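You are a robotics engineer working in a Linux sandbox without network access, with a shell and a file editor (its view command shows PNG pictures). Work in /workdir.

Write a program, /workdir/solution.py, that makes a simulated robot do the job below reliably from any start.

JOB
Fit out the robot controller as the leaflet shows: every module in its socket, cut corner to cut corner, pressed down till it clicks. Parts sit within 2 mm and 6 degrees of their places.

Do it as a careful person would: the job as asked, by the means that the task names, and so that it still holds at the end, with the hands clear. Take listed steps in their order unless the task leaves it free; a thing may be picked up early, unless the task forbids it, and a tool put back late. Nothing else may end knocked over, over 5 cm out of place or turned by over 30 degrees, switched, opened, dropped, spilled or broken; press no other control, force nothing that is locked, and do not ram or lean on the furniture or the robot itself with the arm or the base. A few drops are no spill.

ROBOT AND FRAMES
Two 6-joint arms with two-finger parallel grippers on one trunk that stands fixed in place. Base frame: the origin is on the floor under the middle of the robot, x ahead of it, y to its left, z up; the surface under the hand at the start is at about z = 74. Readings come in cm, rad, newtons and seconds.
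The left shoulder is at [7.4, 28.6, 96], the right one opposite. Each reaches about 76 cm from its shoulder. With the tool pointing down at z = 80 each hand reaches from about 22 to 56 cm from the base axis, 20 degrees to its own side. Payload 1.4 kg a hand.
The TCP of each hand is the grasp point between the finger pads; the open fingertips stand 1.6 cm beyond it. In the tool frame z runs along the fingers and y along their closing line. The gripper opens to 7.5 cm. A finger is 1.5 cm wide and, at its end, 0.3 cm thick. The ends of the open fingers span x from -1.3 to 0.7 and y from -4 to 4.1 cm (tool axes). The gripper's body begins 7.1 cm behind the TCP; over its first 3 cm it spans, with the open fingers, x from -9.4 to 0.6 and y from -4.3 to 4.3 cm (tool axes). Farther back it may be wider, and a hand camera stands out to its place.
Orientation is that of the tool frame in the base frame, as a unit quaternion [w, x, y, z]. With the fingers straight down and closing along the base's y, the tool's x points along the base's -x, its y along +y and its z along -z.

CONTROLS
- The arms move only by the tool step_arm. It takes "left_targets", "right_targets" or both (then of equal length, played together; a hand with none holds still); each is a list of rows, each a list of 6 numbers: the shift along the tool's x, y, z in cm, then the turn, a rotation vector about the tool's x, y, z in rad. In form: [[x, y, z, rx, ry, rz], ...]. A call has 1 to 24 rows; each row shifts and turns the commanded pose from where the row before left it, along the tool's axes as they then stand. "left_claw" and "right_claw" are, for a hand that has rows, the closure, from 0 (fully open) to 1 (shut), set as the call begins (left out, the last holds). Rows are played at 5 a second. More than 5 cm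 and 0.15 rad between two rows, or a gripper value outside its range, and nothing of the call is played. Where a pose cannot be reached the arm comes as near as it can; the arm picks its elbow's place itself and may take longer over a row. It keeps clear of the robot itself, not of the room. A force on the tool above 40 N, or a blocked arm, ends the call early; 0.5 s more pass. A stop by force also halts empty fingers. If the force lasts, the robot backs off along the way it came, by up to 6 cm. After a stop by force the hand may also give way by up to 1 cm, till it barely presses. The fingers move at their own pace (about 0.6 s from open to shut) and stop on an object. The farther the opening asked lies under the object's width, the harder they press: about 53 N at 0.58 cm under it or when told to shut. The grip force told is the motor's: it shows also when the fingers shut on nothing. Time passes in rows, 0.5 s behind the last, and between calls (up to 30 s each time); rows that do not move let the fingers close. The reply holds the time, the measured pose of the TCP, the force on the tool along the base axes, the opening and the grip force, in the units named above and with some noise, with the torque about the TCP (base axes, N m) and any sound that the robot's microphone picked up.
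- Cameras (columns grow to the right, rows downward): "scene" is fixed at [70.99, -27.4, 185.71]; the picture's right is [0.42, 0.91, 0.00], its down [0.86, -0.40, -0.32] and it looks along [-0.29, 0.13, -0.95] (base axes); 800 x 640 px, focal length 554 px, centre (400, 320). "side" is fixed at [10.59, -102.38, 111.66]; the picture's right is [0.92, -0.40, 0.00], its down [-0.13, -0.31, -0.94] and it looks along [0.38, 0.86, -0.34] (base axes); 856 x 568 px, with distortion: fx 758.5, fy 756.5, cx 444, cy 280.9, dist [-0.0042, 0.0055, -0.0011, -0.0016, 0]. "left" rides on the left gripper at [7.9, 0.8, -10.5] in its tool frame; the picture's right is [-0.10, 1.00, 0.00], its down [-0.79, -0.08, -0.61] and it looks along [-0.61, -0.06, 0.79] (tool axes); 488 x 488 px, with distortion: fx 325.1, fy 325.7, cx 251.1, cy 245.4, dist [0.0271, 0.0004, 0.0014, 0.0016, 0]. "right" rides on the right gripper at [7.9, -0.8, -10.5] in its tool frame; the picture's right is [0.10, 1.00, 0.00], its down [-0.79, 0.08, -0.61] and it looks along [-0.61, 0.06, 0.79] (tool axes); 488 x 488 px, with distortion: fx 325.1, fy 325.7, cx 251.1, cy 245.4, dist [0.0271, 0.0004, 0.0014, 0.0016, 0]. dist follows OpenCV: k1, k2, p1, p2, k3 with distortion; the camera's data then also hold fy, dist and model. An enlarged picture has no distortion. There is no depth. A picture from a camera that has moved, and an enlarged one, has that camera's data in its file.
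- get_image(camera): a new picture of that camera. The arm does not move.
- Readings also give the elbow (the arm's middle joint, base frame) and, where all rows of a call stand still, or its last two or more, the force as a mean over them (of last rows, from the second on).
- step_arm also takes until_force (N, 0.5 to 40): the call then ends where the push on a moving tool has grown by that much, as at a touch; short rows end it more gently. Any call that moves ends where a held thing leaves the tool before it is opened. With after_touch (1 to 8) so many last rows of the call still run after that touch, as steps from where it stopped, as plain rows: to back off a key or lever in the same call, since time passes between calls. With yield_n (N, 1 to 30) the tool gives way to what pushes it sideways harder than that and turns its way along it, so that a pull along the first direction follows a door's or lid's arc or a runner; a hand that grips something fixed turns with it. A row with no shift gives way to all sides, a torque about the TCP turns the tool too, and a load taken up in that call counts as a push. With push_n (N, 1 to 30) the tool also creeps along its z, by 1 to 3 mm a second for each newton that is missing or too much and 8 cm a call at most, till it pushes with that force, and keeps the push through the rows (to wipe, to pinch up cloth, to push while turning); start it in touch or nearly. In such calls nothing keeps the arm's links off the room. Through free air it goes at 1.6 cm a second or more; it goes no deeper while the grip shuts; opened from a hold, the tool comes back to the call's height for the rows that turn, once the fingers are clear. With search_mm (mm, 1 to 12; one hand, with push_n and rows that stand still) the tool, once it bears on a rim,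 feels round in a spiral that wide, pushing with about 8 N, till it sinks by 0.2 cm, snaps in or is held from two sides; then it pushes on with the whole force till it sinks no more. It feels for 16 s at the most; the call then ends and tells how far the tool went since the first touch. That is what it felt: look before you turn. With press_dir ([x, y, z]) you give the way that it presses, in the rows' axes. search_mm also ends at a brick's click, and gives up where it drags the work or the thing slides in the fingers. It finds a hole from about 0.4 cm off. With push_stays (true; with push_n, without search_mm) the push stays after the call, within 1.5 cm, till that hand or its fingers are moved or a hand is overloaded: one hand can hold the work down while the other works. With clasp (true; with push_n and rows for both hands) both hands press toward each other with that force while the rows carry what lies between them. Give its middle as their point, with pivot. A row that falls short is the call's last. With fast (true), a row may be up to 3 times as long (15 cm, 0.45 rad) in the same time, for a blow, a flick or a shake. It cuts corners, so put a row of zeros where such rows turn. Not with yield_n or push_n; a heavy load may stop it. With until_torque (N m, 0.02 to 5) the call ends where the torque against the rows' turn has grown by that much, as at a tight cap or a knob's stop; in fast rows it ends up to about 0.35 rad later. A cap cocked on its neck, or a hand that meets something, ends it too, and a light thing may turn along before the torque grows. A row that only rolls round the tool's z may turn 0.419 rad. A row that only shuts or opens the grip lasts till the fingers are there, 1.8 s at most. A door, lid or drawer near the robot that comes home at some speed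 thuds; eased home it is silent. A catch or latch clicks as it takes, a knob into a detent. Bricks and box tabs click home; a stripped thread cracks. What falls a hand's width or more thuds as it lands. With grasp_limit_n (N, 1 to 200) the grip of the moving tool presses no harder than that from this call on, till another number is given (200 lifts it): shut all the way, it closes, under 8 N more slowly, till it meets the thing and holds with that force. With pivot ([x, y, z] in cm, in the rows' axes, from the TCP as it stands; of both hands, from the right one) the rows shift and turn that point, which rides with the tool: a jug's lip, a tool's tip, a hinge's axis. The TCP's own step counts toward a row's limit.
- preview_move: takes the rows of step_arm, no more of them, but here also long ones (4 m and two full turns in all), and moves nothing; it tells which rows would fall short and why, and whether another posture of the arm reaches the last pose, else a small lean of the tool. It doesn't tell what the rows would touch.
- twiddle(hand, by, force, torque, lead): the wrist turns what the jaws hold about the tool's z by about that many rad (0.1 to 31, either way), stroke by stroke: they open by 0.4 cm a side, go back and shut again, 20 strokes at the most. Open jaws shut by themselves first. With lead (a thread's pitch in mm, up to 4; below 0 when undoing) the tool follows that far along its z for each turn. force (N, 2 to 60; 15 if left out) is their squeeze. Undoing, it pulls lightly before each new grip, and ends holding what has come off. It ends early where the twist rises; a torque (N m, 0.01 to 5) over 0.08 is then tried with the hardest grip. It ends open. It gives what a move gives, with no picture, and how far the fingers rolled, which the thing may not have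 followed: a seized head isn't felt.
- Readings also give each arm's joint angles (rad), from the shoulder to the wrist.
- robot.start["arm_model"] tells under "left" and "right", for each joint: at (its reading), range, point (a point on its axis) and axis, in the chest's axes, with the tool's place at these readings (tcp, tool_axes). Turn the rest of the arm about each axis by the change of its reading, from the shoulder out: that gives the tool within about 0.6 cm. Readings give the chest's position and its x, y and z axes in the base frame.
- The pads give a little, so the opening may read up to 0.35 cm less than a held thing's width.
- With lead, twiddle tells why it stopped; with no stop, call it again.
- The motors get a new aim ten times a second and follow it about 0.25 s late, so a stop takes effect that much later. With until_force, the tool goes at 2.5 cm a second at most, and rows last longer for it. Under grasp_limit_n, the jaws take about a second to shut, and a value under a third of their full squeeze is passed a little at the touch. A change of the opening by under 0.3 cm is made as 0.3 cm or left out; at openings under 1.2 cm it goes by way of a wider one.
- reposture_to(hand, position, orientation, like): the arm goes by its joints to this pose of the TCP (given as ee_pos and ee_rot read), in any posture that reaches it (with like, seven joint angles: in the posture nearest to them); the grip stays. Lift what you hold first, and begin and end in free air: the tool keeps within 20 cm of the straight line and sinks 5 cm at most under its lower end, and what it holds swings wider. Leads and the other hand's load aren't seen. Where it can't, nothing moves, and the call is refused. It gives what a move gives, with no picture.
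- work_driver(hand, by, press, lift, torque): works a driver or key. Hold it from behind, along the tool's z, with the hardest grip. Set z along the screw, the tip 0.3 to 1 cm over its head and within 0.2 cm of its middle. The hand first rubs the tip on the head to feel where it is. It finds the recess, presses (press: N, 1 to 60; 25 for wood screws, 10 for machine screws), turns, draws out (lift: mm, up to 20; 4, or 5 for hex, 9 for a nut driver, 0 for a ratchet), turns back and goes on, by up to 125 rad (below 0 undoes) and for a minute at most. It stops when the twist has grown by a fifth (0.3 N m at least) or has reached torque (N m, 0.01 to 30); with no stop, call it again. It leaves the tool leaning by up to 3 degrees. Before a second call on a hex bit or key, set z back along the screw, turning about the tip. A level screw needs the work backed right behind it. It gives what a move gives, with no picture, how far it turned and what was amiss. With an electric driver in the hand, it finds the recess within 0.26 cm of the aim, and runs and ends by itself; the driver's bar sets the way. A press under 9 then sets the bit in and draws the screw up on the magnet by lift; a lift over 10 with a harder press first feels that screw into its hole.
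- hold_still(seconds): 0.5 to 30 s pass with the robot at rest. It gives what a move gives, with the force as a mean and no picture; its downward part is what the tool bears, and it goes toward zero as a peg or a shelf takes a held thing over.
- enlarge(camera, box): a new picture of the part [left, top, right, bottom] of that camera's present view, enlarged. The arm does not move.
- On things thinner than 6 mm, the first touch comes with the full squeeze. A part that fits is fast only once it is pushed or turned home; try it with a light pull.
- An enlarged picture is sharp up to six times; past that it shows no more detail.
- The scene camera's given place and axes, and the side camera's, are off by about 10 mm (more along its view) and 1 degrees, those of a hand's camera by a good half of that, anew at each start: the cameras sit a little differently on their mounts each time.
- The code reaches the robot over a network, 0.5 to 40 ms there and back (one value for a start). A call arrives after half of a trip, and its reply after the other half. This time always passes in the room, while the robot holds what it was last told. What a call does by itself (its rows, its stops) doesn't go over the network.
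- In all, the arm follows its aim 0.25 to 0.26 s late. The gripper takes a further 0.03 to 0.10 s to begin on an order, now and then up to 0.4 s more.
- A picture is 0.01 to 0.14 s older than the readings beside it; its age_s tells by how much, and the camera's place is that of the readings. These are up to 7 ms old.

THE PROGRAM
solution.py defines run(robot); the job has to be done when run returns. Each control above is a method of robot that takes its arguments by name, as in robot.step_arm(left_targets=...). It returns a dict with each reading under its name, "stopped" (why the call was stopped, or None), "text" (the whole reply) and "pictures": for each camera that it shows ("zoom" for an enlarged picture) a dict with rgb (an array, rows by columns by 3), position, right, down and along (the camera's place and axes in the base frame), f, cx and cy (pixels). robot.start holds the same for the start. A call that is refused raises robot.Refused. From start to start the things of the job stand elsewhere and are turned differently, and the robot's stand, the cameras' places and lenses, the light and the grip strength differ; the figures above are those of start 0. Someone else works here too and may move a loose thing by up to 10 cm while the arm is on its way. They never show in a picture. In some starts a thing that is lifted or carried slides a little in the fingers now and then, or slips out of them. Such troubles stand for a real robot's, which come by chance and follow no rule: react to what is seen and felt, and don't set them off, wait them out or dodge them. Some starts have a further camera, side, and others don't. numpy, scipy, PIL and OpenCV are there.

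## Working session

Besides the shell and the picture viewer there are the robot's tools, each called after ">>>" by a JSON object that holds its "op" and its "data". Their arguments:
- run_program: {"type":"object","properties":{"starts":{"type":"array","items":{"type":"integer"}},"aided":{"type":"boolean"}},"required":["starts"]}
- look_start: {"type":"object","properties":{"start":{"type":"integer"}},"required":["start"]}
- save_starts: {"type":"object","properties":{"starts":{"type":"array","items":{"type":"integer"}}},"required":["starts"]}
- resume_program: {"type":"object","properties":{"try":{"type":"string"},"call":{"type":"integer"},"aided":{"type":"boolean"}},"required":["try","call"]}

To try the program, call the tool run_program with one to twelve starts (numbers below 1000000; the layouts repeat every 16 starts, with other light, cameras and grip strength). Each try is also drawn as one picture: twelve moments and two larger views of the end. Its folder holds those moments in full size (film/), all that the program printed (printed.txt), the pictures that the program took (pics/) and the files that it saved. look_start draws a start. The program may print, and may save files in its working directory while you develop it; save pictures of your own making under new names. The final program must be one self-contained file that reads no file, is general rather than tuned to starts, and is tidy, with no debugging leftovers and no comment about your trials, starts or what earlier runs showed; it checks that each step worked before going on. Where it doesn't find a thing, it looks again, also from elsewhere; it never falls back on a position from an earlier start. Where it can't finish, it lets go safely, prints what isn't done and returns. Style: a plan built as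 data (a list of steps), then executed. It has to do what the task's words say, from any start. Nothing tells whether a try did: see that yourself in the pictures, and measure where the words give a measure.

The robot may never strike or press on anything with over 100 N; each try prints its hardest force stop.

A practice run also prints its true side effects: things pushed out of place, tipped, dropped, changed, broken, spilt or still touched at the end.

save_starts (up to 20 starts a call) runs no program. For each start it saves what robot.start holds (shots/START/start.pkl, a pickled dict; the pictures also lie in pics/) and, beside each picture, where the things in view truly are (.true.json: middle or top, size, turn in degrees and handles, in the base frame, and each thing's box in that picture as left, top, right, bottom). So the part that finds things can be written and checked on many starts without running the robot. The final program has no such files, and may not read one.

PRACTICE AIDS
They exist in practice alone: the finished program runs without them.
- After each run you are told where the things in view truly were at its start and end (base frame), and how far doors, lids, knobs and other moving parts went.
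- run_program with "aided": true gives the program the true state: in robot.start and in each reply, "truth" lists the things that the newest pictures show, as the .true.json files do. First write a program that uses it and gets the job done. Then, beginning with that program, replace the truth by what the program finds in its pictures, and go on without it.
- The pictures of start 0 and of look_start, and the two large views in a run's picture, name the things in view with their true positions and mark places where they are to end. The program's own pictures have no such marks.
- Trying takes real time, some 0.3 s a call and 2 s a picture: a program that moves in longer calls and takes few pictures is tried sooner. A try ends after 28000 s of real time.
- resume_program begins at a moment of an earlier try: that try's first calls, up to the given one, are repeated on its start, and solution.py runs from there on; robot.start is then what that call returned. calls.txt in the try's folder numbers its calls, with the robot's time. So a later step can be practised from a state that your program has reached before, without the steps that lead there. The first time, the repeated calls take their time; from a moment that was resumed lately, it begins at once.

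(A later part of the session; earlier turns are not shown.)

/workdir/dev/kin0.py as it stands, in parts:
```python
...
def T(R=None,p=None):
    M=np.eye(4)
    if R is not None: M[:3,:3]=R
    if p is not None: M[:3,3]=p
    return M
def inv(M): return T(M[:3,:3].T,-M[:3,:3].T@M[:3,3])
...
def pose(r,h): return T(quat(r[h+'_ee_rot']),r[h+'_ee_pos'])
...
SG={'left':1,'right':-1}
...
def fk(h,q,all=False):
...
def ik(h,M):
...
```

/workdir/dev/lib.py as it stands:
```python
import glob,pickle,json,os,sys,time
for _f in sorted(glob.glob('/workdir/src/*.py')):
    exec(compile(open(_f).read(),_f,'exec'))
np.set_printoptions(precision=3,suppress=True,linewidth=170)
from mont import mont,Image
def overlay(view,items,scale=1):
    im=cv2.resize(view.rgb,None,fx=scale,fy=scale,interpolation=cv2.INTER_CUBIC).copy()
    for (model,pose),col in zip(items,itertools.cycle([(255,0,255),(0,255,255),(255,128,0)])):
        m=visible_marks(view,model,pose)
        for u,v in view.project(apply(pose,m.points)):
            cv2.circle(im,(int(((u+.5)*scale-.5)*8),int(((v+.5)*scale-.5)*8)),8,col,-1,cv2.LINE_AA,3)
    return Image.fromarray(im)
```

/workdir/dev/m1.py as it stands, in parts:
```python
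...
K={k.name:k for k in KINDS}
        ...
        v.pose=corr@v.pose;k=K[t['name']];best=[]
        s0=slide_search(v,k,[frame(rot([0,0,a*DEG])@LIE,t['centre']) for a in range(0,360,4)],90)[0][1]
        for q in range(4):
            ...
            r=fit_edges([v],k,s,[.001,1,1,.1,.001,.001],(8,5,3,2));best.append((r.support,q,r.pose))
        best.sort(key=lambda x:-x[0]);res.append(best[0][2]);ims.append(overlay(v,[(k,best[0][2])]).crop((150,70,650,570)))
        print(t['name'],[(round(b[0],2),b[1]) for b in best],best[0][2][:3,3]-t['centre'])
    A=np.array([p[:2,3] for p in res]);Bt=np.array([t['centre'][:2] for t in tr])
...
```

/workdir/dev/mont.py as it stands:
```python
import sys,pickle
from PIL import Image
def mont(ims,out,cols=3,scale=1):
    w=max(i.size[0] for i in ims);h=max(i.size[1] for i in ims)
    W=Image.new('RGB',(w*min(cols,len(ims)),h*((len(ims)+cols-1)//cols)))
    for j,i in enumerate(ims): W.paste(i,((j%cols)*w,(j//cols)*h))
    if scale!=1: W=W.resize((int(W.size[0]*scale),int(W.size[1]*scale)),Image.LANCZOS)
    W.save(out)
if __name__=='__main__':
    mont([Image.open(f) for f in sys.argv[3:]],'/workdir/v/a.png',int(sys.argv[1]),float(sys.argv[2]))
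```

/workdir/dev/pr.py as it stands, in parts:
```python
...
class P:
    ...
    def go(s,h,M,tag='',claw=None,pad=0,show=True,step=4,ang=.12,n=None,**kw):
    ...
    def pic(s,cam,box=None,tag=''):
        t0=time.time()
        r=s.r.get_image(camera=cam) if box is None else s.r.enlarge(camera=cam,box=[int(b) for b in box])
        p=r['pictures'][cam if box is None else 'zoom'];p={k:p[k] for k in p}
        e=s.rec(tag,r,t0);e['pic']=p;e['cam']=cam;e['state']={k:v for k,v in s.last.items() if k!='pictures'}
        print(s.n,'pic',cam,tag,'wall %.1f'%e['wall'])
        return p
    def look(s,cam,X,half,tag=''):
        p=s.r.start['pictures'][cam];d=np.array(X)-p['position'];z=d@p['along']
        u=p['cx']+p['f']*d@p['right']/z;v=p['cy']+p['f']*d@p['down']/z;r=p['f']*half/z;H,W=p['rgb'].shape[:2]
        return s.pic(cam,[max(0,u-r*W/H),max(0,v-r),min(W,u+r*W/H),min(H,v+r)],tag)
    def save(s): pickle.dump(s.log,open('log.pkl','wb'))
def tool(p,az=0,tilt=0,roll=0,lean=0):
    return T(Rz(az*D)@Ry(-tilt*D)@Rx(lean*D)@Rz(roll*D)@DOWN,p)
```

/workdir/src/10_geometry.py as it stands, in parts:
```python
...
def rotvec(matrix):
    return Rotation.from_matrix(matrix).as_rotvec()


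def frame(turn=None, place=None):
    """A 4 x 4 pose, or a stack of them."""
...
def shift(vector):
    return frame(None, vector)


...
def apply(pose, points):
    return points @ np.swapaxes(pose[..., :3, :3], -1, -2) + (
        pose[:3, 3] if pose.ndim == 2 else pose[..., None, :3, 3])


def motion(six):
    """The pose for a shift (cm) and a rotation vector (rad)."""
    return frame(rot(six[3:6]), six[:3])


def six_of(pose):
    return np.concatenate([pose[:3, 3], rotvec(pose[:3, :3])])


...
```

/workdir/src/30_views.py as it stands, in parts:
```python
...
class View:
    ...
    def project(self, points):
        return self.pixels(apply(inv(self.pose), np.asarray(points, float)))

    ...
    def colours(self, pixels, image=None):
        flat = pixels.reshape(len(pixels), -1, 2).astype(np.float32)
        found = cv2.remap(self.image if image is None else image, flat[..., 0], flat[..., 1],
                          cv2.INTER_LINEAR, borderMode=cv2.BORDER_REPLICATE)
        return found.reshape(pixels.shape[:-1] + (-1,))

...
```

View /workdir/v/a.png

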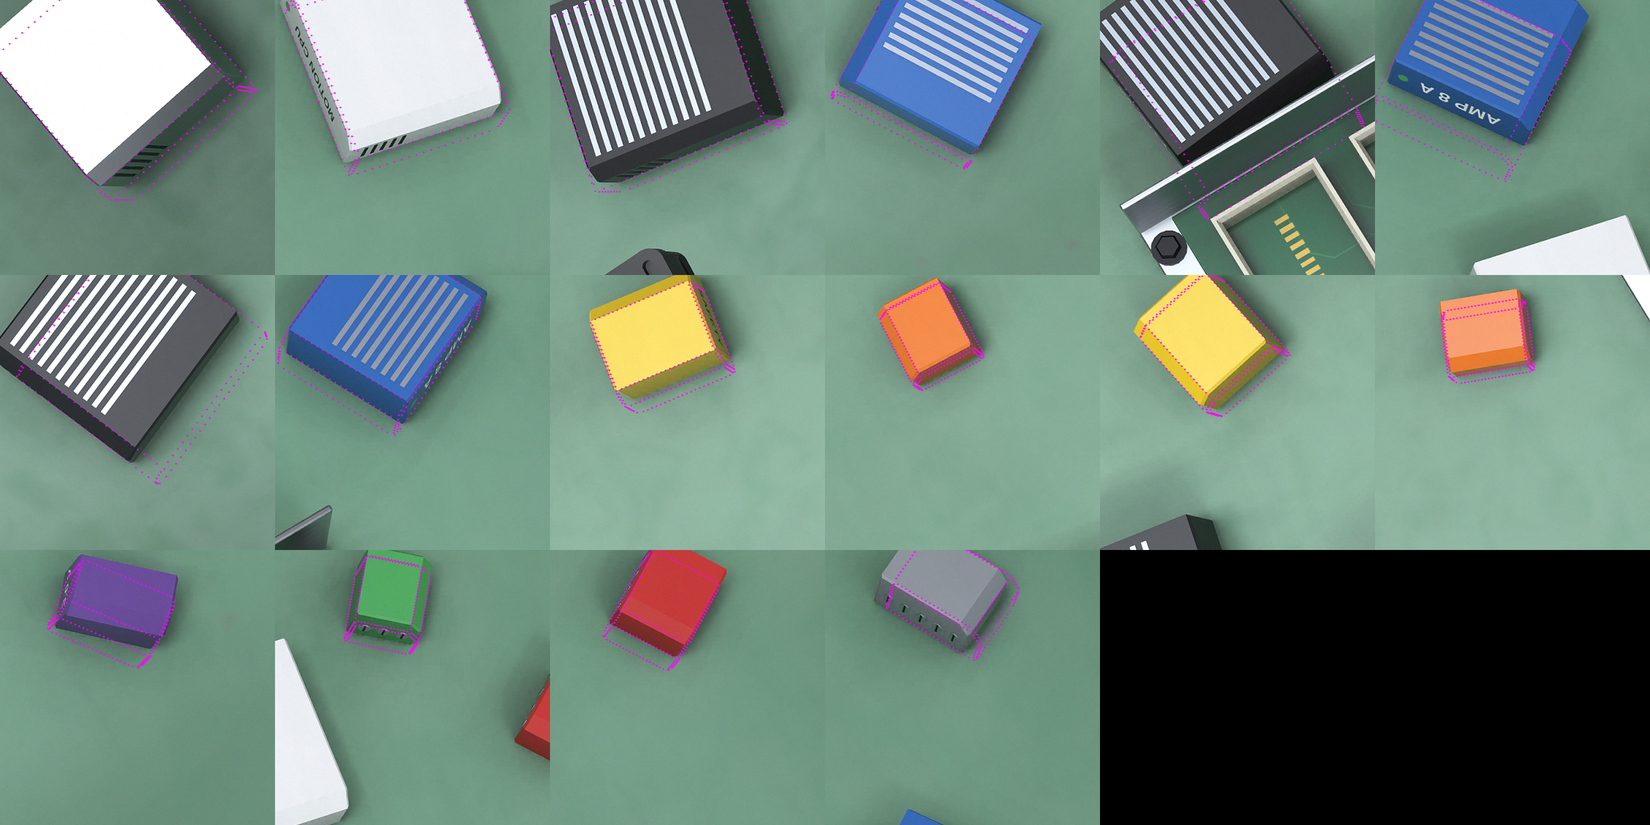

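```bash
cd /workdir/dev; python3 - <<'E'
s=open('m1.py').read()
s=s.replace("t['centre']) for a in range(0,360,4)],90)","np.array(t['centre'])+{12:[-1.1,0,0],6:[2.9,-.5,0],3:[-1.3,-1.3,0]}[st]) for a in range(0,180,4)],50)")
s=s.replace("        print(t['name']","        if best[0][0]<.72:print(t['name']")
s=s.replace("res.append(best[0][2]);","res.append(best[0][2]);ALL.append((st,k.name,v,best[0][2],best[0][0]));").replace("OUT={}","OUT={};ALL=[]")
s+='''
def face(v,pose,k,ax,sg,S=50):
    a,b={0:(1,2),1:(0,2),2:(1,0)}[ax];g=np.mgrid[0:8*S,0:8*S];P=np.zeros((8*S,8*S,3));P[...,a]=(g[1]+.5)/S-4;P[...,b]=4-(g[0]+.5)/S;P[...,ax]=sg*k.size[ax]/2
    im=v.colours(v.project(apply(pose,P.reshape(-1,3))).reshape(8*S,8*S,2),v.rgb);return im
for nm in('large amplifier','small amplifier'):
    im=np.median([face(v,p,K[nm],0,1,100) for st,n,v,p,sup in ALL if n==nm and sup>.7],0).mean(-1)
    for prof,sg in((im[:,380:420].mean(1),-1),(im[150:450].mean(0),1)):
        g=np.gradient(prof);pk=[i for i in range(1,799) if abs(g[i])>abs(g).max()*.35 and abs(g[i])>=abs(g[i-1]) and abs(g[i])>abs(g[i+1])]
        print(nm,sg*((np.array(pk)+.5)/100-4))
'''
open('m1.py','w').write(s)
E
python3 m1.py | cut -c1-210
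cat > em3.py <<'E'
from lib import *
import kin0
O=pickle.load(open('em.pkl','rb'));TB=pickle.load(open('trueboard.pkl','rb'))
def grav(h,q):
    M,F=kin0.fk(h,q,True);ax=[F[0][:3,2],F[1][:3,1],F[2][:3,1],F[3][:3,1],F[4][:3,0],F[5][:3,2]]
    sg=[-kin0.SG[h],1,1,1,kin0.SG[h],kin0.SG[h]]
    ms=[(1,1.2,apply(F[1],np.array([0,0,13.]))),(2,1.0,apply(F[2],np.array([12,0,5.]))),(3,.45,apply(F[3],np.array([5,0,-5.]))),(4,.4,F[4][:3,3]),(5,.7,apply(F[5],np.array([0,0,-6.])))]
    return np.array([sg[j]*sum(np.cross(p-F[j][:3,3],[0,0,-9.81*m])@ax[j] for k,m,p in ms if k>=j)/100 for j in range(6)])
for (st,h),R in O.items():
    R=[r for r in R if r['sup']>.8];X0=inv(R[0]['tool'])@R[0]['cam'];Bd=TB[st][0]
    for r in R:
        r['true']=Bd@inv(r['board'])@r['cam'];r['q']=kin0.ik(h,r['tool'])[0];r['g']=grav(h,r['q']);r['e']=kin0.ik(h,r['cmd'])[0]-r['q']
    E=np.array([(r['true']@inv(X0))[:3,3]-r['tool'][:3,3] for r in R]);print(st,h,'tcp err mean',E.mean(0),'sd',E.std(0))
    def res(x,use):
        x=x*use;X=X0@motion(x[6:12]);o=[]
        for r in R:
            q=r['q']+x[12:18]+x[18:24]*r['g']+x[24:30]*np.tanh(r['e']/.001)+x[33:39]*np.tanh(r['g']/.05)+x[39:45]*(r['q']-[0,.6,1.4,.8,1.57,0])
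            c=np.array([6,30*kin0.SG[h],96])
            M=shift(c)@motion(x[:6])@shift(-c)@kin0.fk(h,q)@X
            M[:3,3]+=x[30:33]*(M[:3,3]-[40,0,90])
            d=six_of(inv(M)@r['true']);o.append(d*[1,1,1,20,20,20])
        return np.concatenate(o+[x*np.r_[[.03]*3,[2]*3,[.2]*3,[6]*3,[1]*33]])
    for nm,rs in(('base+dq',[(0,18)]),('+sag',[(0,24)]),('+lash',[(0,30)]),('+glash',[(0,30),(33,39)]),('+gain',[(0,30),(33,45)])):
        use=np.zeros(45)
        for a,b in rs: use[a:b]=1
        s=least_squares(res,np.zeros(45),args=(use,),loss='soft_l1',f_scale=.2,max_nfev=12)
        r=s.fun[:-45].reshape(-1,6)/[1,1,1,20*DEG,20*DEG,20*DEG];x=s.x
        print('  ',nm,'rms',r.std(0))
    print('    base',x[:3],x[3:6]/DEG,'X',x[6:9],x[9:12]/DEG,'\n    dq',x[12:18]/DEG,'sag',x[18:24]/DEG,'\n    lash',x[24:30]/DEG,'glash',x[33:39]/DEG,'gain',x[39:])
E
time python3 em3.py
```

```text
12 [ 1.059 -0.005 -0.013  1.003] 0.03141494228128822 [55.446  4.985 76.05 ] -90.00600312774974
large amplifier [(0.65, 2), (0.54, 0), (0.46, 1), (0.46, 3)] [ 2.945 -0.634 -0.   ]
6 [-3.048  0.688 -0.004  1.003] 0.025921736306210745 [50.453 -5.056 76.05 ] -90.02911313735348
large amplifier [(0.71, 2), (0.52, 0), (0.36, 3), (0.34, 1)] [-1.998 -1.589 -0.   ]
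grey terminal block [(0.17, 0), (0.17, 2), (0.13, 1), (0.13, 3)] [-1.407 -2.668  0.   ]
3 [ 1.319  1.328 -0.013  1.003] 0.258366895434377 [50.473 -9.969 76.05 ] -90.02300621253733
large amplifier [ 2.965  2.775  2.515  2.325  2.065  1.915  1.875  1.625  1.425  1.175  1.015  0.975  0.715  0.565  0.535  0.275  0.115  0.085 -0.175 -0.335 -0.365 -0.625 -0.815 -1.065
 -1.265 -1.525 -1.715]
large amplifier [-3.585 -2.995 -2.705  3.205]
small amplifier [ 3.125  3.005  2.815  2.335  2.135  1.885  1.685  1.435  1.235  0.985  0.785  0.535  0.335  0.085 -0.115 -0.365 -0.565 -0.805 -1.015 -2.685]
small amplifier [-2.385 -2.105  2.575  2.995]
12 left tcp err mean [-0.886 -1.037  0.894] sd [0.489 0.584 0.451]
   base+dq rms [0.202 0.242 0.235 0.463 0.298 0.165]
   +sag rms [0.366 0.352 0.287 0.55  0.455 0.296]
   +lash rms [0.53  0.599 0.38  0.6   0.49  0.419]
   +glash rms [0.446 0.417 0.318 0.565 0.472 0.284]
   +gain rms [0.2   0.279 0.257 0.546 0.494 0.294]
    base [-0.737  0.096 -0.071] [ 0.398 -0.677 -0.335] X [-0.034  0.114 -0.278] [ 0.062 -1.345  1.543] 
    dq [ 0.565 -4.392  6.347 -4.042  1.789  2.877] sag [ 0.     0.487 -1.077 -0.931 -2.612  0.   ] 
    lash [-0.117 -0.02  -0.1   -0.103  0.007 -0.089] glash [ 0.    -4.392  6.347 -4.062 -0.113  0.   ] gain [ 0.033 -0.071 -0.051 -0.05  -0.036  0.001]
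12 right tcp err mean [ 0.563 -0.543 -1.143] sd [0.38  0.395 0.357]
   base+dq rms [0.336 0.335 0.2   0.288 0.268 0.441]
   +sag rms [0.409 0.394 0.26  0.295 0.335 0.429]
   +lash rms [0.388 0.368 0.239 0.328 0.393 0.424]
   +glash rms [0.3   0.281 0.166 0.311 0.362 0.434]
   +gain rms [0.277 0.272 0.143 0.344 0.531 0.419]
    base [0.009 0.003 0.001] [-0.31   0.594  0.056] X [-0.002  0.006  0.008] [ 0.148  0.434 -1.434] 
    dq [ 0.056  0.562 -0.678  2.011  0.363 -2.343] sag [-0.     0.244 -0.646  0.44  -0.165  0.   ] 
    lash [-0.086 -0.005 -0.045 -0.048  0.073 -0.212] glash [ 0.     0.562 -0.678  2.011  0.038  0.   ] gain [-0.025 -0.024  0.032  0.021  0.007  0.004]
6 left tcp err mean [ 1.32   0.955 -1.58 ] sd [0.526 1.043 0.395]
   base+dq rms [0.134 0.179 0.115 0.32  0.224 0.266]
   +sag rms [0.444 0.49  0.301 0.504 0.323 0.339]
   +lash rms [0.445 0.5   0.304 0.506 0.332 0.344]
   +glash rms [0.421 0.483 0.288 0.485 0.319 0.33 ]
   +gain rms [0.318 0.312 0.27  0.46  0.472 0.421]
    base [ 0.233  0.03  -0.   ] [ 0.179 -0.706 -0.004] X [0.046 0.574 0.687] [ 0.282  0.934 -0.979] 
    dq [-0.024  4.164 -3.601  2.56   0.782  0.287] sag [ 0.    -0.168 -0.105  3.473  0.233 -0.   ] 
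    lash [ 0.056 -0.028  0.017  0.06  -0.004  0.011] glash [ 0.     4.164 -3.601  2.668 -0.047  0.   ] gain [-0.034  0.044  0.062  0.096 -0.005 -0.002]
6 right tcp err mean [ 0.473 -0.623 -1.148] sd [0.31  0.287 0.364]
   base+dq rms [0.084 0.088 0.07  0.236 0.184 0.137]
   +sag rms [0.296 0.288 0.142 0.428 0.276 0.212]
   +lash rms [0.295 0.284 0.143 0.414 0.251 0.213]
   +glash rms [0.288 0.279 0.141 0.41  0.247 0.207]
   +gain rms [0.159 0.2   0.118 0.365 0.364 0.323]
    base [0.13  0.024 0.001] [ 0.387 -0.504  0.383] X [-0.004 -0.051  0.052] [-0.233  0.012  0.737] 
    dq [ 0.443  2.14  -3.179  1.744  1.485 -1.736] sag [ 0.    -0.064  0.626  0.985  0.045 -0.   ] 
    lash [-0.102 -0.013 -0.069 -0.036 -0.1    0.055] glash [ 0.     2.14  -3.179  0.565  0.138  0.   ] gain [-0.032  0.003  0.022  0.032 -0.002 -0.   ]
3 left tcp err mean [ 0.478  0.574 -0.495] sd [0.318 0.508 0.537]
   base+dq rms [0.152 0.244 0.233 0.282 0.541 0.42 ]
   +sag rms [0.189 0.266 0.228 0.284 0.565 0.46 ]
   +lash rms [0.158 0.241 0.23  0.251 0.527 0.407]
   +glash rms [0.158 0.242 0.23  0.251 0.528 0.407]
   +gain rms [0.155 0.238 0.228 0.251 0.525 0.392]
    base [ 0.551 -0.081 -0.062] [-0.305 -0.426 -0.25 ] X [0.223 0.325 0.325] [ 0.09  1.17 -1.74] 
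    dq [ 0.817  0.247  0.844 -0.371  3.528 -1.026] sag [-0.     0.004 -0.17   2.141 -1.55  -0.   ] 
    lash [-0.104 -0.028  0.038  0.056  0.059  0.008] glash [ 0.     0.247  0.844 -0.37   0.143  0.   ] gain [-0.001 -0.005 -0.006  0.012 -0.01   0.   ]
3 right tcp err mean [-0.307 -0.125 -0.715] sd [0.706 1.134 0.429]
   base+dq rms [0.063 0.103 0.071 0.189 0.128 0.123]
   +sag rms [0.272 0.253 0.148 0.243 0.138 0.138]
   +lash rms [0.268 0.259 0.163 0.241 0.118 0.138]
   +glash rms [0.268 0.254 0.164 0.23  0.121 0.15 ]
   +gain rms [0.22  0.252 0.158 0.241 0.217 0.194]
    base [ 0.012 -0.002  0.002] [-0.065 -1.649  0.19 ] X [ 0.021 -0.096 -0.09 ] [ 0.535  3.233 -3.8  ] 
    dq [ 0.18   0.127 -1.18   0.542  0.88   5.389] sag [-0.     0.198  0.408 -0.044  0.038 -0.   ] 
    lash [-0.149 -0.079  0.142  0.171  0.028 -0.025] glash [-0.     0.127 -1.18   0.541  0.325 -0.   ] gain [-0.01  -0.021  0.002  0.002 -0.003  0.003]
real	1m38.176s
user	2m2.142s
sys	0m0.123s
```

```bash
cd /workdir; cat > src/20_arms.py <<'E'

# ---------------------------------------------------------------- the arms

HANDS = ("left", "right")
SIDE = {"left": 1, "right": -1}
SHOULDER = {hand: np.array([6.0, 30.0 * side, 96.0]) for hand, side in SIDE.items()}
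JOINT_LOW = np.array([-2.58309, -1.53589, 0.03491, -1.53589, 0.03491, -2.05949])
JOINT_HIGH = np.array([3.01942, 2.05949, 3.05433, 1.53589, 3.10669, 2.05949])
UPPER_ARM, FOREARM, FOREARM_RISE = 26.4, math.hypot(24.5, 6.0), math.atan2(6.0, 24.5)
DOWN = np.diag([-1.0, 1.0, -1.0])
LINK_SHIFTS = ((2, 0, 0), (0, 0, UPPER_ARM), (24.5, 0, 6), (0, 0, -7.4), (0, 0, 0))
JOINT_AXES = (2, 1, 1, 1, 0, 2)
JOINT_ZERO = np.array([0, 0, 1, 1, 1, 0]) * math.pi / 2
FLANGE_TO_TCP = frame(DOWN, (-4.4, 0, -16.63))


def spin(axis, angle):
    """Turns about a coordinate axis, for an array of angles."""
    angle = np.asarray(angle, float)
    turn, (i, j) = np.zeros(angle.shape + (3, 3)), ((axis + 1) % 3, (axis + 2) % 3)
    turn[..., axis, axis] = 1
    turn[..., i, i] = turn[..., j, j] = np.cos(angle)
    turn[..., j, i], turn[..., i, j] = np.sin(angle), -np.sin(angle)
    return turn


def joint_signs(hand):
    return np.array([-SIDE[hand], 1, 1, 1, SIDE[hand], SIDE[hand]])


def link_frames(hand, joints):
    """The frames of the six links and of the tool."""
    angles = (np.asarray(joints) - JOINT_ZERO) * joint_signs(hand)
    frames = [frame(spin(2, angles[..., 0]), SHOULDER[hand])]
    for index, offset in enumerate(LINK_SHIFTS, 1):
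        frames.append(frames[-1] @ frame(spin(JOINT_AXES[index], angles[..., index]), offset))
    return frames + [frames[-1] @ FLANGE_TO_TCP]


def forward(hand, joints):
    return link_frames(hand, joints)[-1]


def inverse(hand, pose):
    """Joint angles for tool poses, and how many cm the arm could stretch further."""
    axes, side = pose[..., :3, :3], SIDE[hand]
    wrist = pose[..., :3, 3] - 4.4 * axes[..., 0] - 16.63 * axes[..., 2] - SHOULDER[hand]
    bearing = np.arctan2(wrist[..., 1], wrist[..., 0])
    c, s = np.cos(bearing)[..., None], np.sin(bearing)[..., None]
    out, across, up = (axes[..., 0, :] * c + axes[..., 1, :] * s, axes[..., 1, :] * c - axes[..., 0, :] * s,
                       axes[..., 2, :])
    tilt = np.arctan2(out[..., 2], -up[..., 2])
    far = np.hypot(wrist[..., 0], wrist[..., 1]) - 2 - 7.4 * np.sin(tilt)
    high = wrist[..., 2] + 7.4 * np.cos(tilt)
    span = np.hypot(far, high)
    bend = np.arccos(np.clip((span ** 2 - UPPER_ARM ** 2 - FOREARM ** 2) / (2 * UPPER_ARM * FOREARM), -1, 1))
    lift = np.arctan2(far, high) - np.arctan2(FOREARM * np.sin(bend), UPPER_ARM + FOREARM * np.cos(bend))
    ahead = out * np.cos(tilt)[..., None] + up * np.sin(tilt)[..., None]
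    joints = np.stack([-side * bearing, lift, bend + FOREARM_RISE, math.pi - tilt - lift - bend - FOREARM_RISE,
                       math.pi / 2 + side * np.arcsin(np.clip(across[..., 2], -1, 1)),
                       side * np.arctan2(-ahead[..., 1], -ahead[..., 0])], -1)
    return joints, UPPER_ARM + FOREARM - span


def joint_screws(hand, frames):
    """Each joint's axis and a point on it."""
    axes = [frames[j][..., :3, JOINT_AXES[j]] * sign for j, sign in enumerate(joint_signs(hand))]
    return np.stack(axes, -2), np.stack([link[..., :3, 3] for link in frames[:6]], -2)


def weight_torques(hand, joints):
    """Roughly what the links' weight does to each joint (N m)."""
    frames = link_frames(hand, joints)
    axes, points = joint_screws(hand, frames)
    masses = ((1, 1.2, (0, 0, 13)), (2, 1.0, (12, 0, 5)), (3, 0.45, (5, 0, -5)), (4, 0.4, (0, 0, 0)),
              (5, 0.7, (0, 0, -6)))
    total = 0
    for link, mass, middle in masses:
        lever = (frames[link] @ (*middle, 1))[..., None, :3] - points
        total = total + np.sum(np.cross(lever, -0.0981 * mass * EZ) * axes, -1) * (np.arange(6) <= link)
    return total
E
cd dev; cat > em4.py <<'E'
from lib import *
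O=pickle.load(open('em.pkl','rb'));TB=pickle.load(open('trueboard.pkl','rb'))
def fit(h,q,true,X0,feat,sig,links=0):
    nf=feat.shape[-1];c=SHOULDER[h]
    def model(x):
        qq=q+np.einsum('njf,jf->nj',feat,x[30+12:].reshape(6,nf))
        ang=(qq-JOINT_ZERO)*joint_signs(h);M=frame(None,c)@motion(x[:6])@frame(spin(2,ang[:,0]))
        for i,o in enumerate(LINK_SHIFTS,1): M=M@shift(o)@motion(x[6+6*i:12+6*i])@frame(spin(JOINT_AXES[i],ang[:,i]))
        D=inv(M@FLANGE_TO_TCP@X0@motion(x[6:12]))@true
        return np.hstack([D[:,:3,3],rotvec(D[:,:3,:3])*20]).ravel()
    s=np.r_[[1]*3,[.01]*3,[.5]*3,[.02]*3,([.3*links+1e-5]*3+[.02*links+1e-6]*3)*5,np.tile(sig,6)];x=np.zeros(len(s))
    for it in range(4):
        r=model(x);J=np.stack([(model(x+np.eye(len(x))[k]*1e-5)-r)/1e-5 for k in range(len(x))],1);w=1/(1+(r/.2)**2)/.05**2
        x=x-np.linalg.solve(J.T@(J*w[:,None])+np.diag(s**-2.),J.T@(w*r)+x/s**2)
    return x,model(x).reshape(-1,6)/[1,1,1,20*DEG,20*DEG,20*DEG]
for (st,h),R in O.items():
    R=[r for r in R if r['sup']>.8];X0=inv(R[0]['tool'])@R[0]['cam'];Bd=TB[st][0]
    true=np.array([Bd@inv(r['board'])@r['cam'] for r in R]);q=inverse(h,np.array([r['tool'] for r in R]))[0];g=weight_torques(h,q);e=inverse(h,np.array([r['cmd'] for r in R]))[0]-q
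    one=np.ones_like(q);dq=q-q.mean(0)
    print(st,h)
    for nm,f,sig,lk in(('dq',[one],[.1],0),('+sag',[one,g],[.1,.03],0),('+lash',[one,g,np.tanh(e/.001)],[.1,.03,.01],0),('+glash',[one,g,np.tanh(g/.05)],[.1,.03,.01],0),('sin1',[one,g,np.sin(q),np.cos(q)],[.1,.03,.03,.03],0),('links',[one,g],[.1,.03],1),('all',[one,g,np.tanh(e/.001),np.tanh(g/.05),np.sin(q),np.cos(q)],[.1,.03,.01,.01,.03,.03],1)):
        x,r=fit(h,q,true,X0,np.stack(f,-1),sig,lk);print('  %-7s'%nm,r.std(0))
        if nm=='links' and st!=3: print('   base',x[:3],x[3:6]/DEG,'X',x[6:9],x[9:12]/DEG,'\n',x[12:42].reshape(5,6)/[1,1,1,DEG,DEG,DEG],'\n',x[42:].reshape(6,-1).T/DEG) if h=='left' else 0
E
time python3 em4.py
```

```text
12 left
  dq      [0.072 0.212 0.214 0.429 0.307 0.169]
  +sag    [0.07  0.214 0.222 0.43  0.282 0.164]
  +lash   [0.065 0.201 0.215 0.416 0.281 0.142]
  +glash  [0.07  0.214 0.221 0.43  0.281 0.165]
  sin1    [0.067 0.211 0.202 0.413 0.261 0.132]
  links   [0.065 0.206 0.203 0.442 0.26  0.138]
   base [-2.436  0.109  0.457] [ 0.435 -0.776 -0.016] X [-0.42   0.344 -0.287] [ 0.096 -0.218  0.409] 
 [[-0.367  0.146  0.044 -0.436  0.015 -0.136]
 [ 0.011  0.145 -0.568 -0.327 -0.061 -0.234]
 [ 0.036  0.148 -0.024 -0.223 -0.265  0.312]
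 [ 0.081  0.148 -0.125  0.081 -0.112 -0.03 ]
 [ 0.081  0.135  0.158  0.081  0.073  0.027]] 
 [[ 1.556  0.365 -1.534 -6.628  2.024  0.667]
 [ 0.     0.039  0.282  0.38   1.974  0.   ]]
  all     [0.062 0.195 0.2   0.418 0.256 0.113]
12 right
  dq      [0.136 0.214 0.081 0.239 0.24  0.422]
  +sag    [0.13  0.211 0.085 0.245 0.238 0.43 ]
  +lash   [0.124 0.205 0.083 0.246 0.233 0.427]
  +glash  [0.13  0.212 0.085 0.243 0.238 0.431]
  sin1    [0.129 0.2   0.083 0.247 0.232 0.417]
  links   [0.13  0.212 0.082 0.231 0.216 0.437]
  all     [0.124 0.192 0.077 0.231 0.209 0.401]
6 left
  dq      [0.138 0.173 0.113 0.312 0.223 0.272]
  +sag    [0.133 0.158 0.108 0.274 0.217 0.251]
  +lash   [0.13  0.159 0.1   0.274 0.208 0.25 ]
  +glash  [0.133 0.158 0.108 0.275 0.217 0.251]
  sin1    [0.123 0.153 0.088 0.249 0.205 0.237]
  links   [0.127 0.157 0.1   0.269 0.206 0.249]
   base [ 2.353 -0.324 -0.886] [ 0.017 -1.147 -0.001] X [0.354 0.881 1.189] [ 0.414  0.454 -0.167] 
 [[-0.185  0.003 -0.084 -0.326 -0.028 -0.005]
 [-0.006  0.003 -0.392 -0.13   0.015  0.082]
 [ 0.041  0.004  0.04   0.043  0.203  0.091]
 [ 0.079  0.004 -0.076  0.039  0.352 -0.161]
 [ 0.079  0.063 -0.144  0.039  0.014  0.078]] 
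 [[ 0.08  -0.699  0.382  5.065  0.973  1.955]
 [ 0.     0.108 -0.096  1.009  1.834  0.   ]]
  all     [0.108 0.142 0.087 0.246 0.2   0.239]
6 right
  dq      [0.084 0.089 0.07  0.236 0.183 0.137]
  +sag    [0.08  0.082 0.069 0.205 0.173 0.123]
  +lash   [0.074 0.075 0.06  0.203 0.152 0.115]
  +glash  [0.08  0.082 0.069 0.206 0.173 0.123]
  sin1    [0.079 0.081 0.062 0.199 0.174 0.131]
  links   [0.073 0.082 0.063 0.206 0.17  0.127]
  all     [0.066 0.075 0.048 0.192 0.151 0.115]
3 left
  dq      [0.153 0.244 0.234 0.281 0.543 0.422]
  +sag    [0.161 0.247 0.238 0.256 0.528 0.409]
  +lash   [0.16  0.243 0.235 0.255 0.528 0.406]
  +glash  [0.16  0.247 0.238 0.256 0.528 0.409]
  sin1    [0.159 0.242 0.244 0.253 0.527 0.399]
  links   [0.145 0.23  0.25  0.242 0.529 0.413]
  all     [0.147 0.225 0.243 0.238 0.523 0.393]
3 right
  dq      [0.063 0.094 0.068 0.188 0.131 0.123]
  +sag    [0.063 0.093 0.066 0.18  0.13  0.123]
  +lash   [0.066 0.084 0.054 0.182 0.109 0.119]
  +glash  [0.062 0.092 0.067 0.163 0.133 0.122]
  sin1    [0.061 0.095 0.064 0.162 0.135 0.119]
  links   [0.063 0.089 0.063 0.166 0.135 0.115]
  all     [0.065 0.08  0.051 0.141 0.121 0.107]
real	0m3.682s
user	0m6.520s
sys	0m0.080s
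```

```bash
cd /workdir/dev; cat > em5.py <<'E'
exec(open('em4.py').read().split('for (st,h),R')[0])
for key in((12,'left'),(3,'left')):
    st,h=key;R=[r for r in O[key] if r['tag']=='cal'];X0=inv(R[0]['tool'])@R[0]['cam'];Bd=TB[st][0]
    true=np.array([Bd@inv(r['board'])@r['cam'] for r in R]);q=inverse(h,np.array([r['tool'] for r in R]))[0];g=weight_torques(h,q)
    x,res=fit(h,q,true,X0,np.stack([np.ones_like(q),g],-1),[.1,.03],0)
    for i in np.argsort(q[:,5]):
        r=R[i];print(r['n'],np.round(q[i],1),np.round(res[i],2),'%.2f'%r['sup'],'%.2f'%(np.sqrt(np.trace(r['spread'][3:,3:]))/DEG))
E
python3 em5.py
```

```text
124 [ 0.   0.3  1.8  0.9  1.  -1.9] [ 0.06 -0.05  0.13  0.16 -0.17  0.14] 0.90 0.25
76 [ 0.2  0.7  1.2  1.2  1.1 -1.8] [-0.03  0.05  0.19  0.26 -0.32  0.21] 0.99 0.24
61 [ 0.3  0.8  1.2  1.1  1.1 -1.2] [-0.12 -0.03  0.07  0.06 -0.    0.17] 1.03 0.26
105 [ 0.6  0.2  2.2  0.2  1.7 -1.1] [-0.02 -0.03 -0.04 -0.09  0.22 -0.1 ] 0.93 0.26
143 [ 0.5  0.   2.2  0.3  1.6 -1. ] [-0.    0.03  0.06 -0.16  0.04  0.09] 0.91 0.25
139 [ 1.   0.7  1.4  0.7  2.  -1. ] [-0.03 -0.08 -0.   -0.17  0.2  -0.1 ] 0.97 0.50
103 [ 0.5  0.3  1.8  0.6  1.5 -0.9] [ 0.1   0.02  0.05 -0.16 -0.23  0.12] 0.92 0.28
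99 [ 0.7  0.8  1.   1.3  1.8 -0.9] [ 0.02 -0.05 -0.06  0.02 -0.06 -0.1 ] 0.88 0.42
145 [ 0.6  0.9  1.   1.1  1.8 -0.6] [ 0.02 -0.01 -0.1   0.11 -0.1  -0.09] 0.93 0.24
122 [ 0.3  0.7  1.3  0.9  1.2 -0.4] [-0.1  -0.02 -0.01  0.12 -0.04  0.27] 1.00 0.22
128 [-0.1  0.2  1.9  0.8  0.9 -0.4] [ 0.05 -0.05  0.18  0.12 -0.19  0.27] 0.86 0.26
63 [ 0.2  0.1  2.   0.5  1.1 -0.3] [ 0.02  0.07  0.08 -0.03 -0.09  0.13] 0.92 0.21
78 [ 0.4  0.7  1.2  1.   1.1 -0.1] [ 0.16 -0.09 -0.03 -0.1  -0.05 -0.05] 1.03 0.39
35 [0.5 0.9 1.1 0.9 1.3 0.2] [ 0.02 -0.03 -0.11  0.07  0.23 -0.02] 1.00 0.24
149 [0.5 0.4 1.8 0.5 1.6 0.2] [-0.12  0.09 -0.06  0.02  0.15 -0.04] 0.93 0.19
80 [0.2 0.6 1.6 0.6 1.  0.3] [-0.04 -0.08  0.02  0.07 -0.04  0.15] 0.94 0.27
29 [0.1 0.4 2.1 0.2 1.1 0.3] [ 0.08 -1.39 -1.48  2.85  1.23 -0.33] 0.86 0.25
86 [0.5 0.6 1.7 0.3 1.3 0.3] [ 0.01  0.07 -0.03 -0.    0.2  -0.07] 1.00 0.31
97 [0.7 0.8 1.2 1.  1.9 0.4] [-0.05  0.05 -0.    0.23  0.15 -0.05] 0.95 0.21
33 [0.4 0.2 2.  0.4 1.5 0.6] [ 0.04  0.17  0.01  0.08  0.07 -0.16] 0.89 0.26
126 [0.3 0.8 1.1 1.1 1.4 0.8] [ 0.13 -0.09 -0.02 -0.04  0.14  0.02] 0.98 0.21
55 [0.2 0.5 1.8 0.5 1.2 0.8] [-0.08 -0.08 -0.09  0.01  0.09  0.22] 0.93 0.21
27 [0.3 1.  0.7 1.3 1.3 0.8] [-0.09  0.39 -0.24 -1.19 -1.11 -0.49] 0.98 0.22
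101 [0.7 0.6 1.4 0.7 1.7 1. ] [ 0.01  0.08 -0.02  0.    0.17 -0.23] 0.89 0.36
84 [0.4 0.8 1.2 0.7 1.1 1.1] [ 0.08  0.02 -0.06  0.06  0.1  -0.29] 0.93 0.48
31 [0.4 0.9 0.9 1.3 1.3 1.1] [-0.07  0.23 -0.1  -0.46 -0.83 -0.25] 0.95 0.30
25 [0.1 0.7 1.3 1.1 1.1 1.1] [0.08 0.06 0.12 0.02 0.11 0.18] 0.96 0.27
107 [0.4 0.6 1.4 0.9 1.4 1.3] [-0.01  0.07  0.01  0.27 -0.05  0.19] 0.89 0.31
147 [0.8 0.8 1.1 0.8 1.8 1.3] [ 0.13 -0.1   0.09 -0.11  0.01 -0.12] 0.95 0.39
59 [0.6 0.5 1.6 0.7 1.9 1.3] [-0.07 -0.   -0.09  0.12 -0.1   0.03] 0.96 0.20
57 [0.8 0.8 1.2 0.8 1.8 1.3] [ 0.05 -0.17  0.1  -0.09 -0.11  0.16] 0.94 0.40
118 [0.3 0.5 1.5 1.  1.5 1.4] [-0.07 -0.02  0.02  0.01 -0.06  0.14] 0.90 0.31
141 [0.6 0.7 1.3 1.  2.  1.5] [-0.   -0.09 -0.09  0.03 -0.18  0.04] 0.94 0.21
65 [0.5 0.6 1.8 0.4 1.4 1.5] [-0.04  0.11  0.   -0.13  0.15 -0.05] 0.93 0.22
120 [0.5 0.7 1.4 0.7 1.4 1.5] [ 0.01  0.06  0.06 -0.06  0.16 -0.02] 0.88 0.34
82 [0.8 0.4 1.8 0.6 1.9 1.6] [-0.04 -0.11  0.05 -0.22 -0.12 -0.15] 0.83 0.29
29 [ 0.2  0.   2.5  0.   1.2 -1.7] [ 0.02  0.1  -0.    0.29 -0.14 -0.12] 0.84 0.40
65 [ 0.5  0.2  2.2  0.3  1.5 -1.6] [ 0.03  0.1   0.11  0.3  -0.02 -0.08] 0.87 0.46
35 [ 0.4  0.4  2.   0.3  1.3 -1.5] [ 0.01  0.03  0.03  0.17 -0.03 -0.05] 0.89 0.29
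126 [ 0.5  0.7  1.4  0.8  1.3 -1.3] [ 0.15  0.06 -0.03  0.21 -0.32 -0.2 ] 0.95 0.27
61 [ 0.7  0.6  1.6  0.7  1.9 -1.1] [-0.38 -0.12  0.1  -0.11  0.8   0.09] 0.82 0.69
55 [ 0.7  0.6  1.5  0.9  1.9 -0.8] [ 0.27 -0.57  0.45 -0.99 -0.59 -0.42] 0.79 0.65
145 [ 0.3  0.1  2.1  0.4  1.3 -0.8] [ 0.21 -0.05 -0.04 -0.01 -0.21 -0.1 ] 0.83 0.34
103 [ 0.3  1.   0.7  1.4  1.1 -0.5] [-0.09 -0.27  0.09 -0.24  0.06 -0.13] 0.84 0.39
149 [ 0.5  0.5  1.7  0.4  1.4 -0.5] [ 0.01  0.09  0.01  0.21 -0.09  0.17] 0.92 0.26
143 [ 1.   1.2  0.6  1.2  2.1 -0.4] [ 0.06 -0.06 -0.15  0.28 -0.12 -0.06] 0.84 0.23
63 [ 0.9  0.7  1.2  1.   2.1 -0.3] [-0.15 -0.19  0.07 -0.09  0.22  0.16] 0.82 0.38
97 [ 0.2  0.5  1.6  0.9  1.1 -0.3] [ 0.05 -0.03  0.01  0.06 -0.22  0.05] 0.84 0.30
33 [ 0.7  0.7  1.1  1.   1.8 -0.2] [ 0.01 -0.03  0.    0.05  0.02  0.  ] 0.87 0.38
57 [ 0.7  0.6  1.6  0.6  2.1 -0.1] [-0.25  0.18  0.01  0.09  0.13  0.28] 0.95 0.64
25 [ 0.9  0.1  2.1  0.4  1.9 -0. ] [ 0.08 -0.13  0.15 -0.05  0.04  0.04] 0.85 0.33
107 [0.8 0.8 1.3 0.6 1.8 0. ] [ 0.09  0.15 -0.05  0.31  0.01 -0.04] 1.00 0.19
147 [0.6 0.4 1.6 0.9 1.8 0.2] [-0.11 -0.13  0.09 -0.23  0.09  0.01] 0.87 0.39
86 [0.2 0.3 1.8 0.7 1.2 0.5] [ 0.03 -0.11  0.09 -0.18 -0.06  0.02] 0.90 0.29
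59 [0.6 0.6 1.4 0.9 1.8 0.6] [-0.13 -0.07 -0.04 -0.04 -0.22 -0.  ] 0.93 0.41
141 [0.8 0.5 1.7 0.4 1.7 0.6] [ 0.09  0.06 -0.   -0.05  0.02 -0.04] 0.89 0.18
31 [0.3 0.  2.3 0.2 1.1 0.7] [ 0.08 -0.04  0.08 -0.19 -0.07  0.03] 0.85 0.22
139 [0.7 0.3 1.7 0.7 1.7 0.9] [-0.    0.17 -0.16  0.11  0.29 -0.02] 0.85 0.25
27 [0.3 0.7 1.5 0.8 1.2 1. ] [ 0.01 -0.08  0.   -0.05 -0.14 -0.1 ] 1.07 0.40
80 [0.3 0.4 1.7 0.7 1.4 1.2] [ 0.07 -0.35 -0.02 -0.55 -0.38  0.06] 0.99 0.69
122 [0.3 0.2 2.3 0.2 1.4 1.3] [-0.24  0.28 -0.29  0.32  0.57  0.18] 0.97 0.41
76 [ 0.5 -0.2  2.5  0.1  1.6  1.3] [-0.1   0.23 -0.25 -0.03  0.25  0.04] 0.88 0.45
118 [0.9 1.1 0.7 1.1 2.  1.4] [ 0.06 -0.02 -0.03 -0.11  0.13  0.02] 0.98 0.19
101 [1.  0.5 1.6 0.5 2.  1.4] [-0.06 -0.2  -0.07 -0.25  0.02  0.08] 0.89 0.21
78 [0.3 0.7 1.4 0.9 1.5 1.5] [-0.13  0.15 -0.19  0.47  0.33  0.14] 1.17 0.90
120 [0.5 0.6 1.7 0.6 1.9 1.5] [ 0.86 -1.62  1.64 -1.43 -3.67 -2.99] 0.97 1.41
99 [0.7 0.9 0.8 1.1 1.5 1.6] [-0.02  0.12  0.03 -0.02  0.02  0.11] 0.88 0.32
124 [0.7 1.  0.8 1.2 1.9 1.7] [-0.03 -0.   -0.09 -0.08  0.12  0.03] 1.01 0.26
84 [0.7 1.1 0.7 1.2 1.7 1.7] [ 0.02 -0.04 -0.09 -0.08  0.12  0.18] 0.96 0.30
82 [0.7 1.  0.8 1.  1.7 1.8] [-0.01  0.04 -0.06 -0.04  0.02  0.09] 0.92 0.28
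105 [0.5 0.2 2.1 0.2 1.6 1.8] [ 0.15  0.04  0.1   0.14 -0.52 -0.16] 0.84 0.47
128 [ 0.6  0.4  2.1 -0.   1.5  1.9] [-0.1   0.18  0.06  0.04  0.23 -0.35] 0.93 0.28
```

```bash
cd /workdir
cat > solution.py <<'E'
import sys; sys.path.insert(0,'/workdir/dev')
from pr import *
def run(robot):
    p=P(robot);sys.stdout=open('out.txt','w')
    try:
        c=robot.start['pictures']['side']['position'];X=np.array([32,42,102.]);az=np.arctan2(*(c-X)[1::-1])/D
        for claw in(0,1):
            for roll in(az-90,az-180):
                p.go('left',tool(X,roll=roll),'grip',claw=claw,pad=2);p.look('side',X+[0,0,6],10,'grip')
                if claw==0: p.look('side',X+[0,0,12],17,'grip')
        for claw in(0,.25,.5,.75,1):
            p.go('left',tool([40,25,92]),'f',claw=claw,pad=3);p.pic('left',None,'fing');p.pic('left',[110,150,390,430],'fingz')
        t=np.array([35.2,9.7,76.6])
        p.go('left',tool(t+[0,0,6],az=-30,tilt=10),'above');p.pic('left')
        r=p.go('left',tool(t+[0,0,0],az=-30,tilt=10),'touch',until_force=4,step=.5);print(r['text'])
        m=pose(r,'left')
        r=robot.step_arm(left_targets=[[0.]*6]*3);print('after',pose(r,'left')[:3,3]-m[:3,3],r['left_contact_force'])
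        p.cmd['left']=pose(r,'left')
        for k in range(6): p.go('left',T(None,[0,0,-.3])@p.cmd['left'],'deeper',pad=2)
        p.go('left',T(None,[0,0,1.2])@p.cmd['left'],'less',pad=2)
        p.look('side',t,8,'press')
        r=p.go('left',T(None,[-3,5,0])@p.cmd['left'],'drag',step=1,push_n=6);print(r['text'])
        p.look('side',t,8,'press')
        p.go('left',T(None,[0,0,8])@p.cmd['left'],'up')
        p.go('left',tool([45,25,90],az=-5,tilt=30),'far')
        for k in range(5):
            M=tool([60+k*1.5,25,90],az=-5,tilt=30);print(ik('left',M)[1]);r=p.go('left',M,'far',pad=2);print(r['left_joint angles'],r['text'][-300:] if k==4 else '')
    finally: p.save();sys.stdout.flush()
E
```

```text
(no output)
```

>>> {"op": "run_program", "data": {"starts": [8]}}

```text
start 8: the program ran to its end; ended at 47 s after 46 calls; force stops 0; side effects: none; picture: runs/005_start8/film.png
truly, at the start (base frame, cm): power supply middle [68.3, 39.0, 76.0], turned -17.0 degrees; processor module middle [62.9, -29.5, 75.0], turned -119.0 degrees; large amplifier middle [35.2, 9.7, 75.3], turned -113.0 degrees; small amplifier middle [46.5, -26.8, 75.0], turned -75.0 degrees; large amplifier middle [34.0, 47.5, 75.3], turned 146.0 degrees; small amplifier middle [49.5, -46.3, 75.0], turned 23.0 degrees; large amplifier middle [64.2, 23.4, 75.3], turned -16.0 degrees; small amplifier middle [25.3, -23.6, 75.0], turned 21.0 degrees; safety relay middle [45.5, 34.1, 75.1], turned -122.0 degrees; fuse carrier middle [53.6, 43.0, 74.7], turned 102.0 degrees; safety relay middle [51.7, 50.8, 75.1], turned -46.0 degrees; fuse carrier middle [27.2, 23.6, 74.7], turned 161.0 degrees; backup battery middle [29.5, -8.1, 75.2], turned -69.0 degrees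; green terminal block middle [37.7, -22.9, 74.9], turned -69.0 degrees; red terminal block middle [66.5, -47.0, 74.9], turned 37.0 degrees; grey terminal block middle [70.2, -38.6, 74.9], turned 62.0 degrees
truly, at the end (base frame, cm): power supply middle [68.3, 39.0, 76.0], turned -17.0 degrees; processor module middle [62.9, -29.5, 75.0], turned -119.0 degrees; large amplifier middle [34.3, 12.7, 75.3], turned -112.0 degrees; small amplifier middle [46.5, -26.8, 75.0], turned -75.0 degrees; large amplifier middle [34.0, 47.5, 75.3], turned 146.0 degrees; small amplifier middle [49.5, -46.3, 75.0], turned 23.0 degrees; large amplifier middle [64.2, 23.4, 75.3], turned -16.0 degrees; small amplifier middle [25.3, -23.6, 75.0], turned 21.0 degrees; safety relay middle [45.5, 34.1, 75.1], turned -122.0 degrees; fuse carrier middle [53.6, 43.0, 74.7], turned 102.0 degrees; safety relay middle [51.7, 50.8, 75.1], turned -46.0 degrees; fuse carrier middle [27.2, 23.6, 74.7], turned 161.0 degrees; backup battery middle [29.5, -8.1, 75.2], turned -69.0 degrees; green terminal block middle [37.7, -22.9, 74.9], turned -69.0 degrees; red terminal block middle [66.5, -47.0, 74.9], turned 37.0 degrees; grey terminal block middle [70.2, -38.6, 74.9], turned 62.0 degrees
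```

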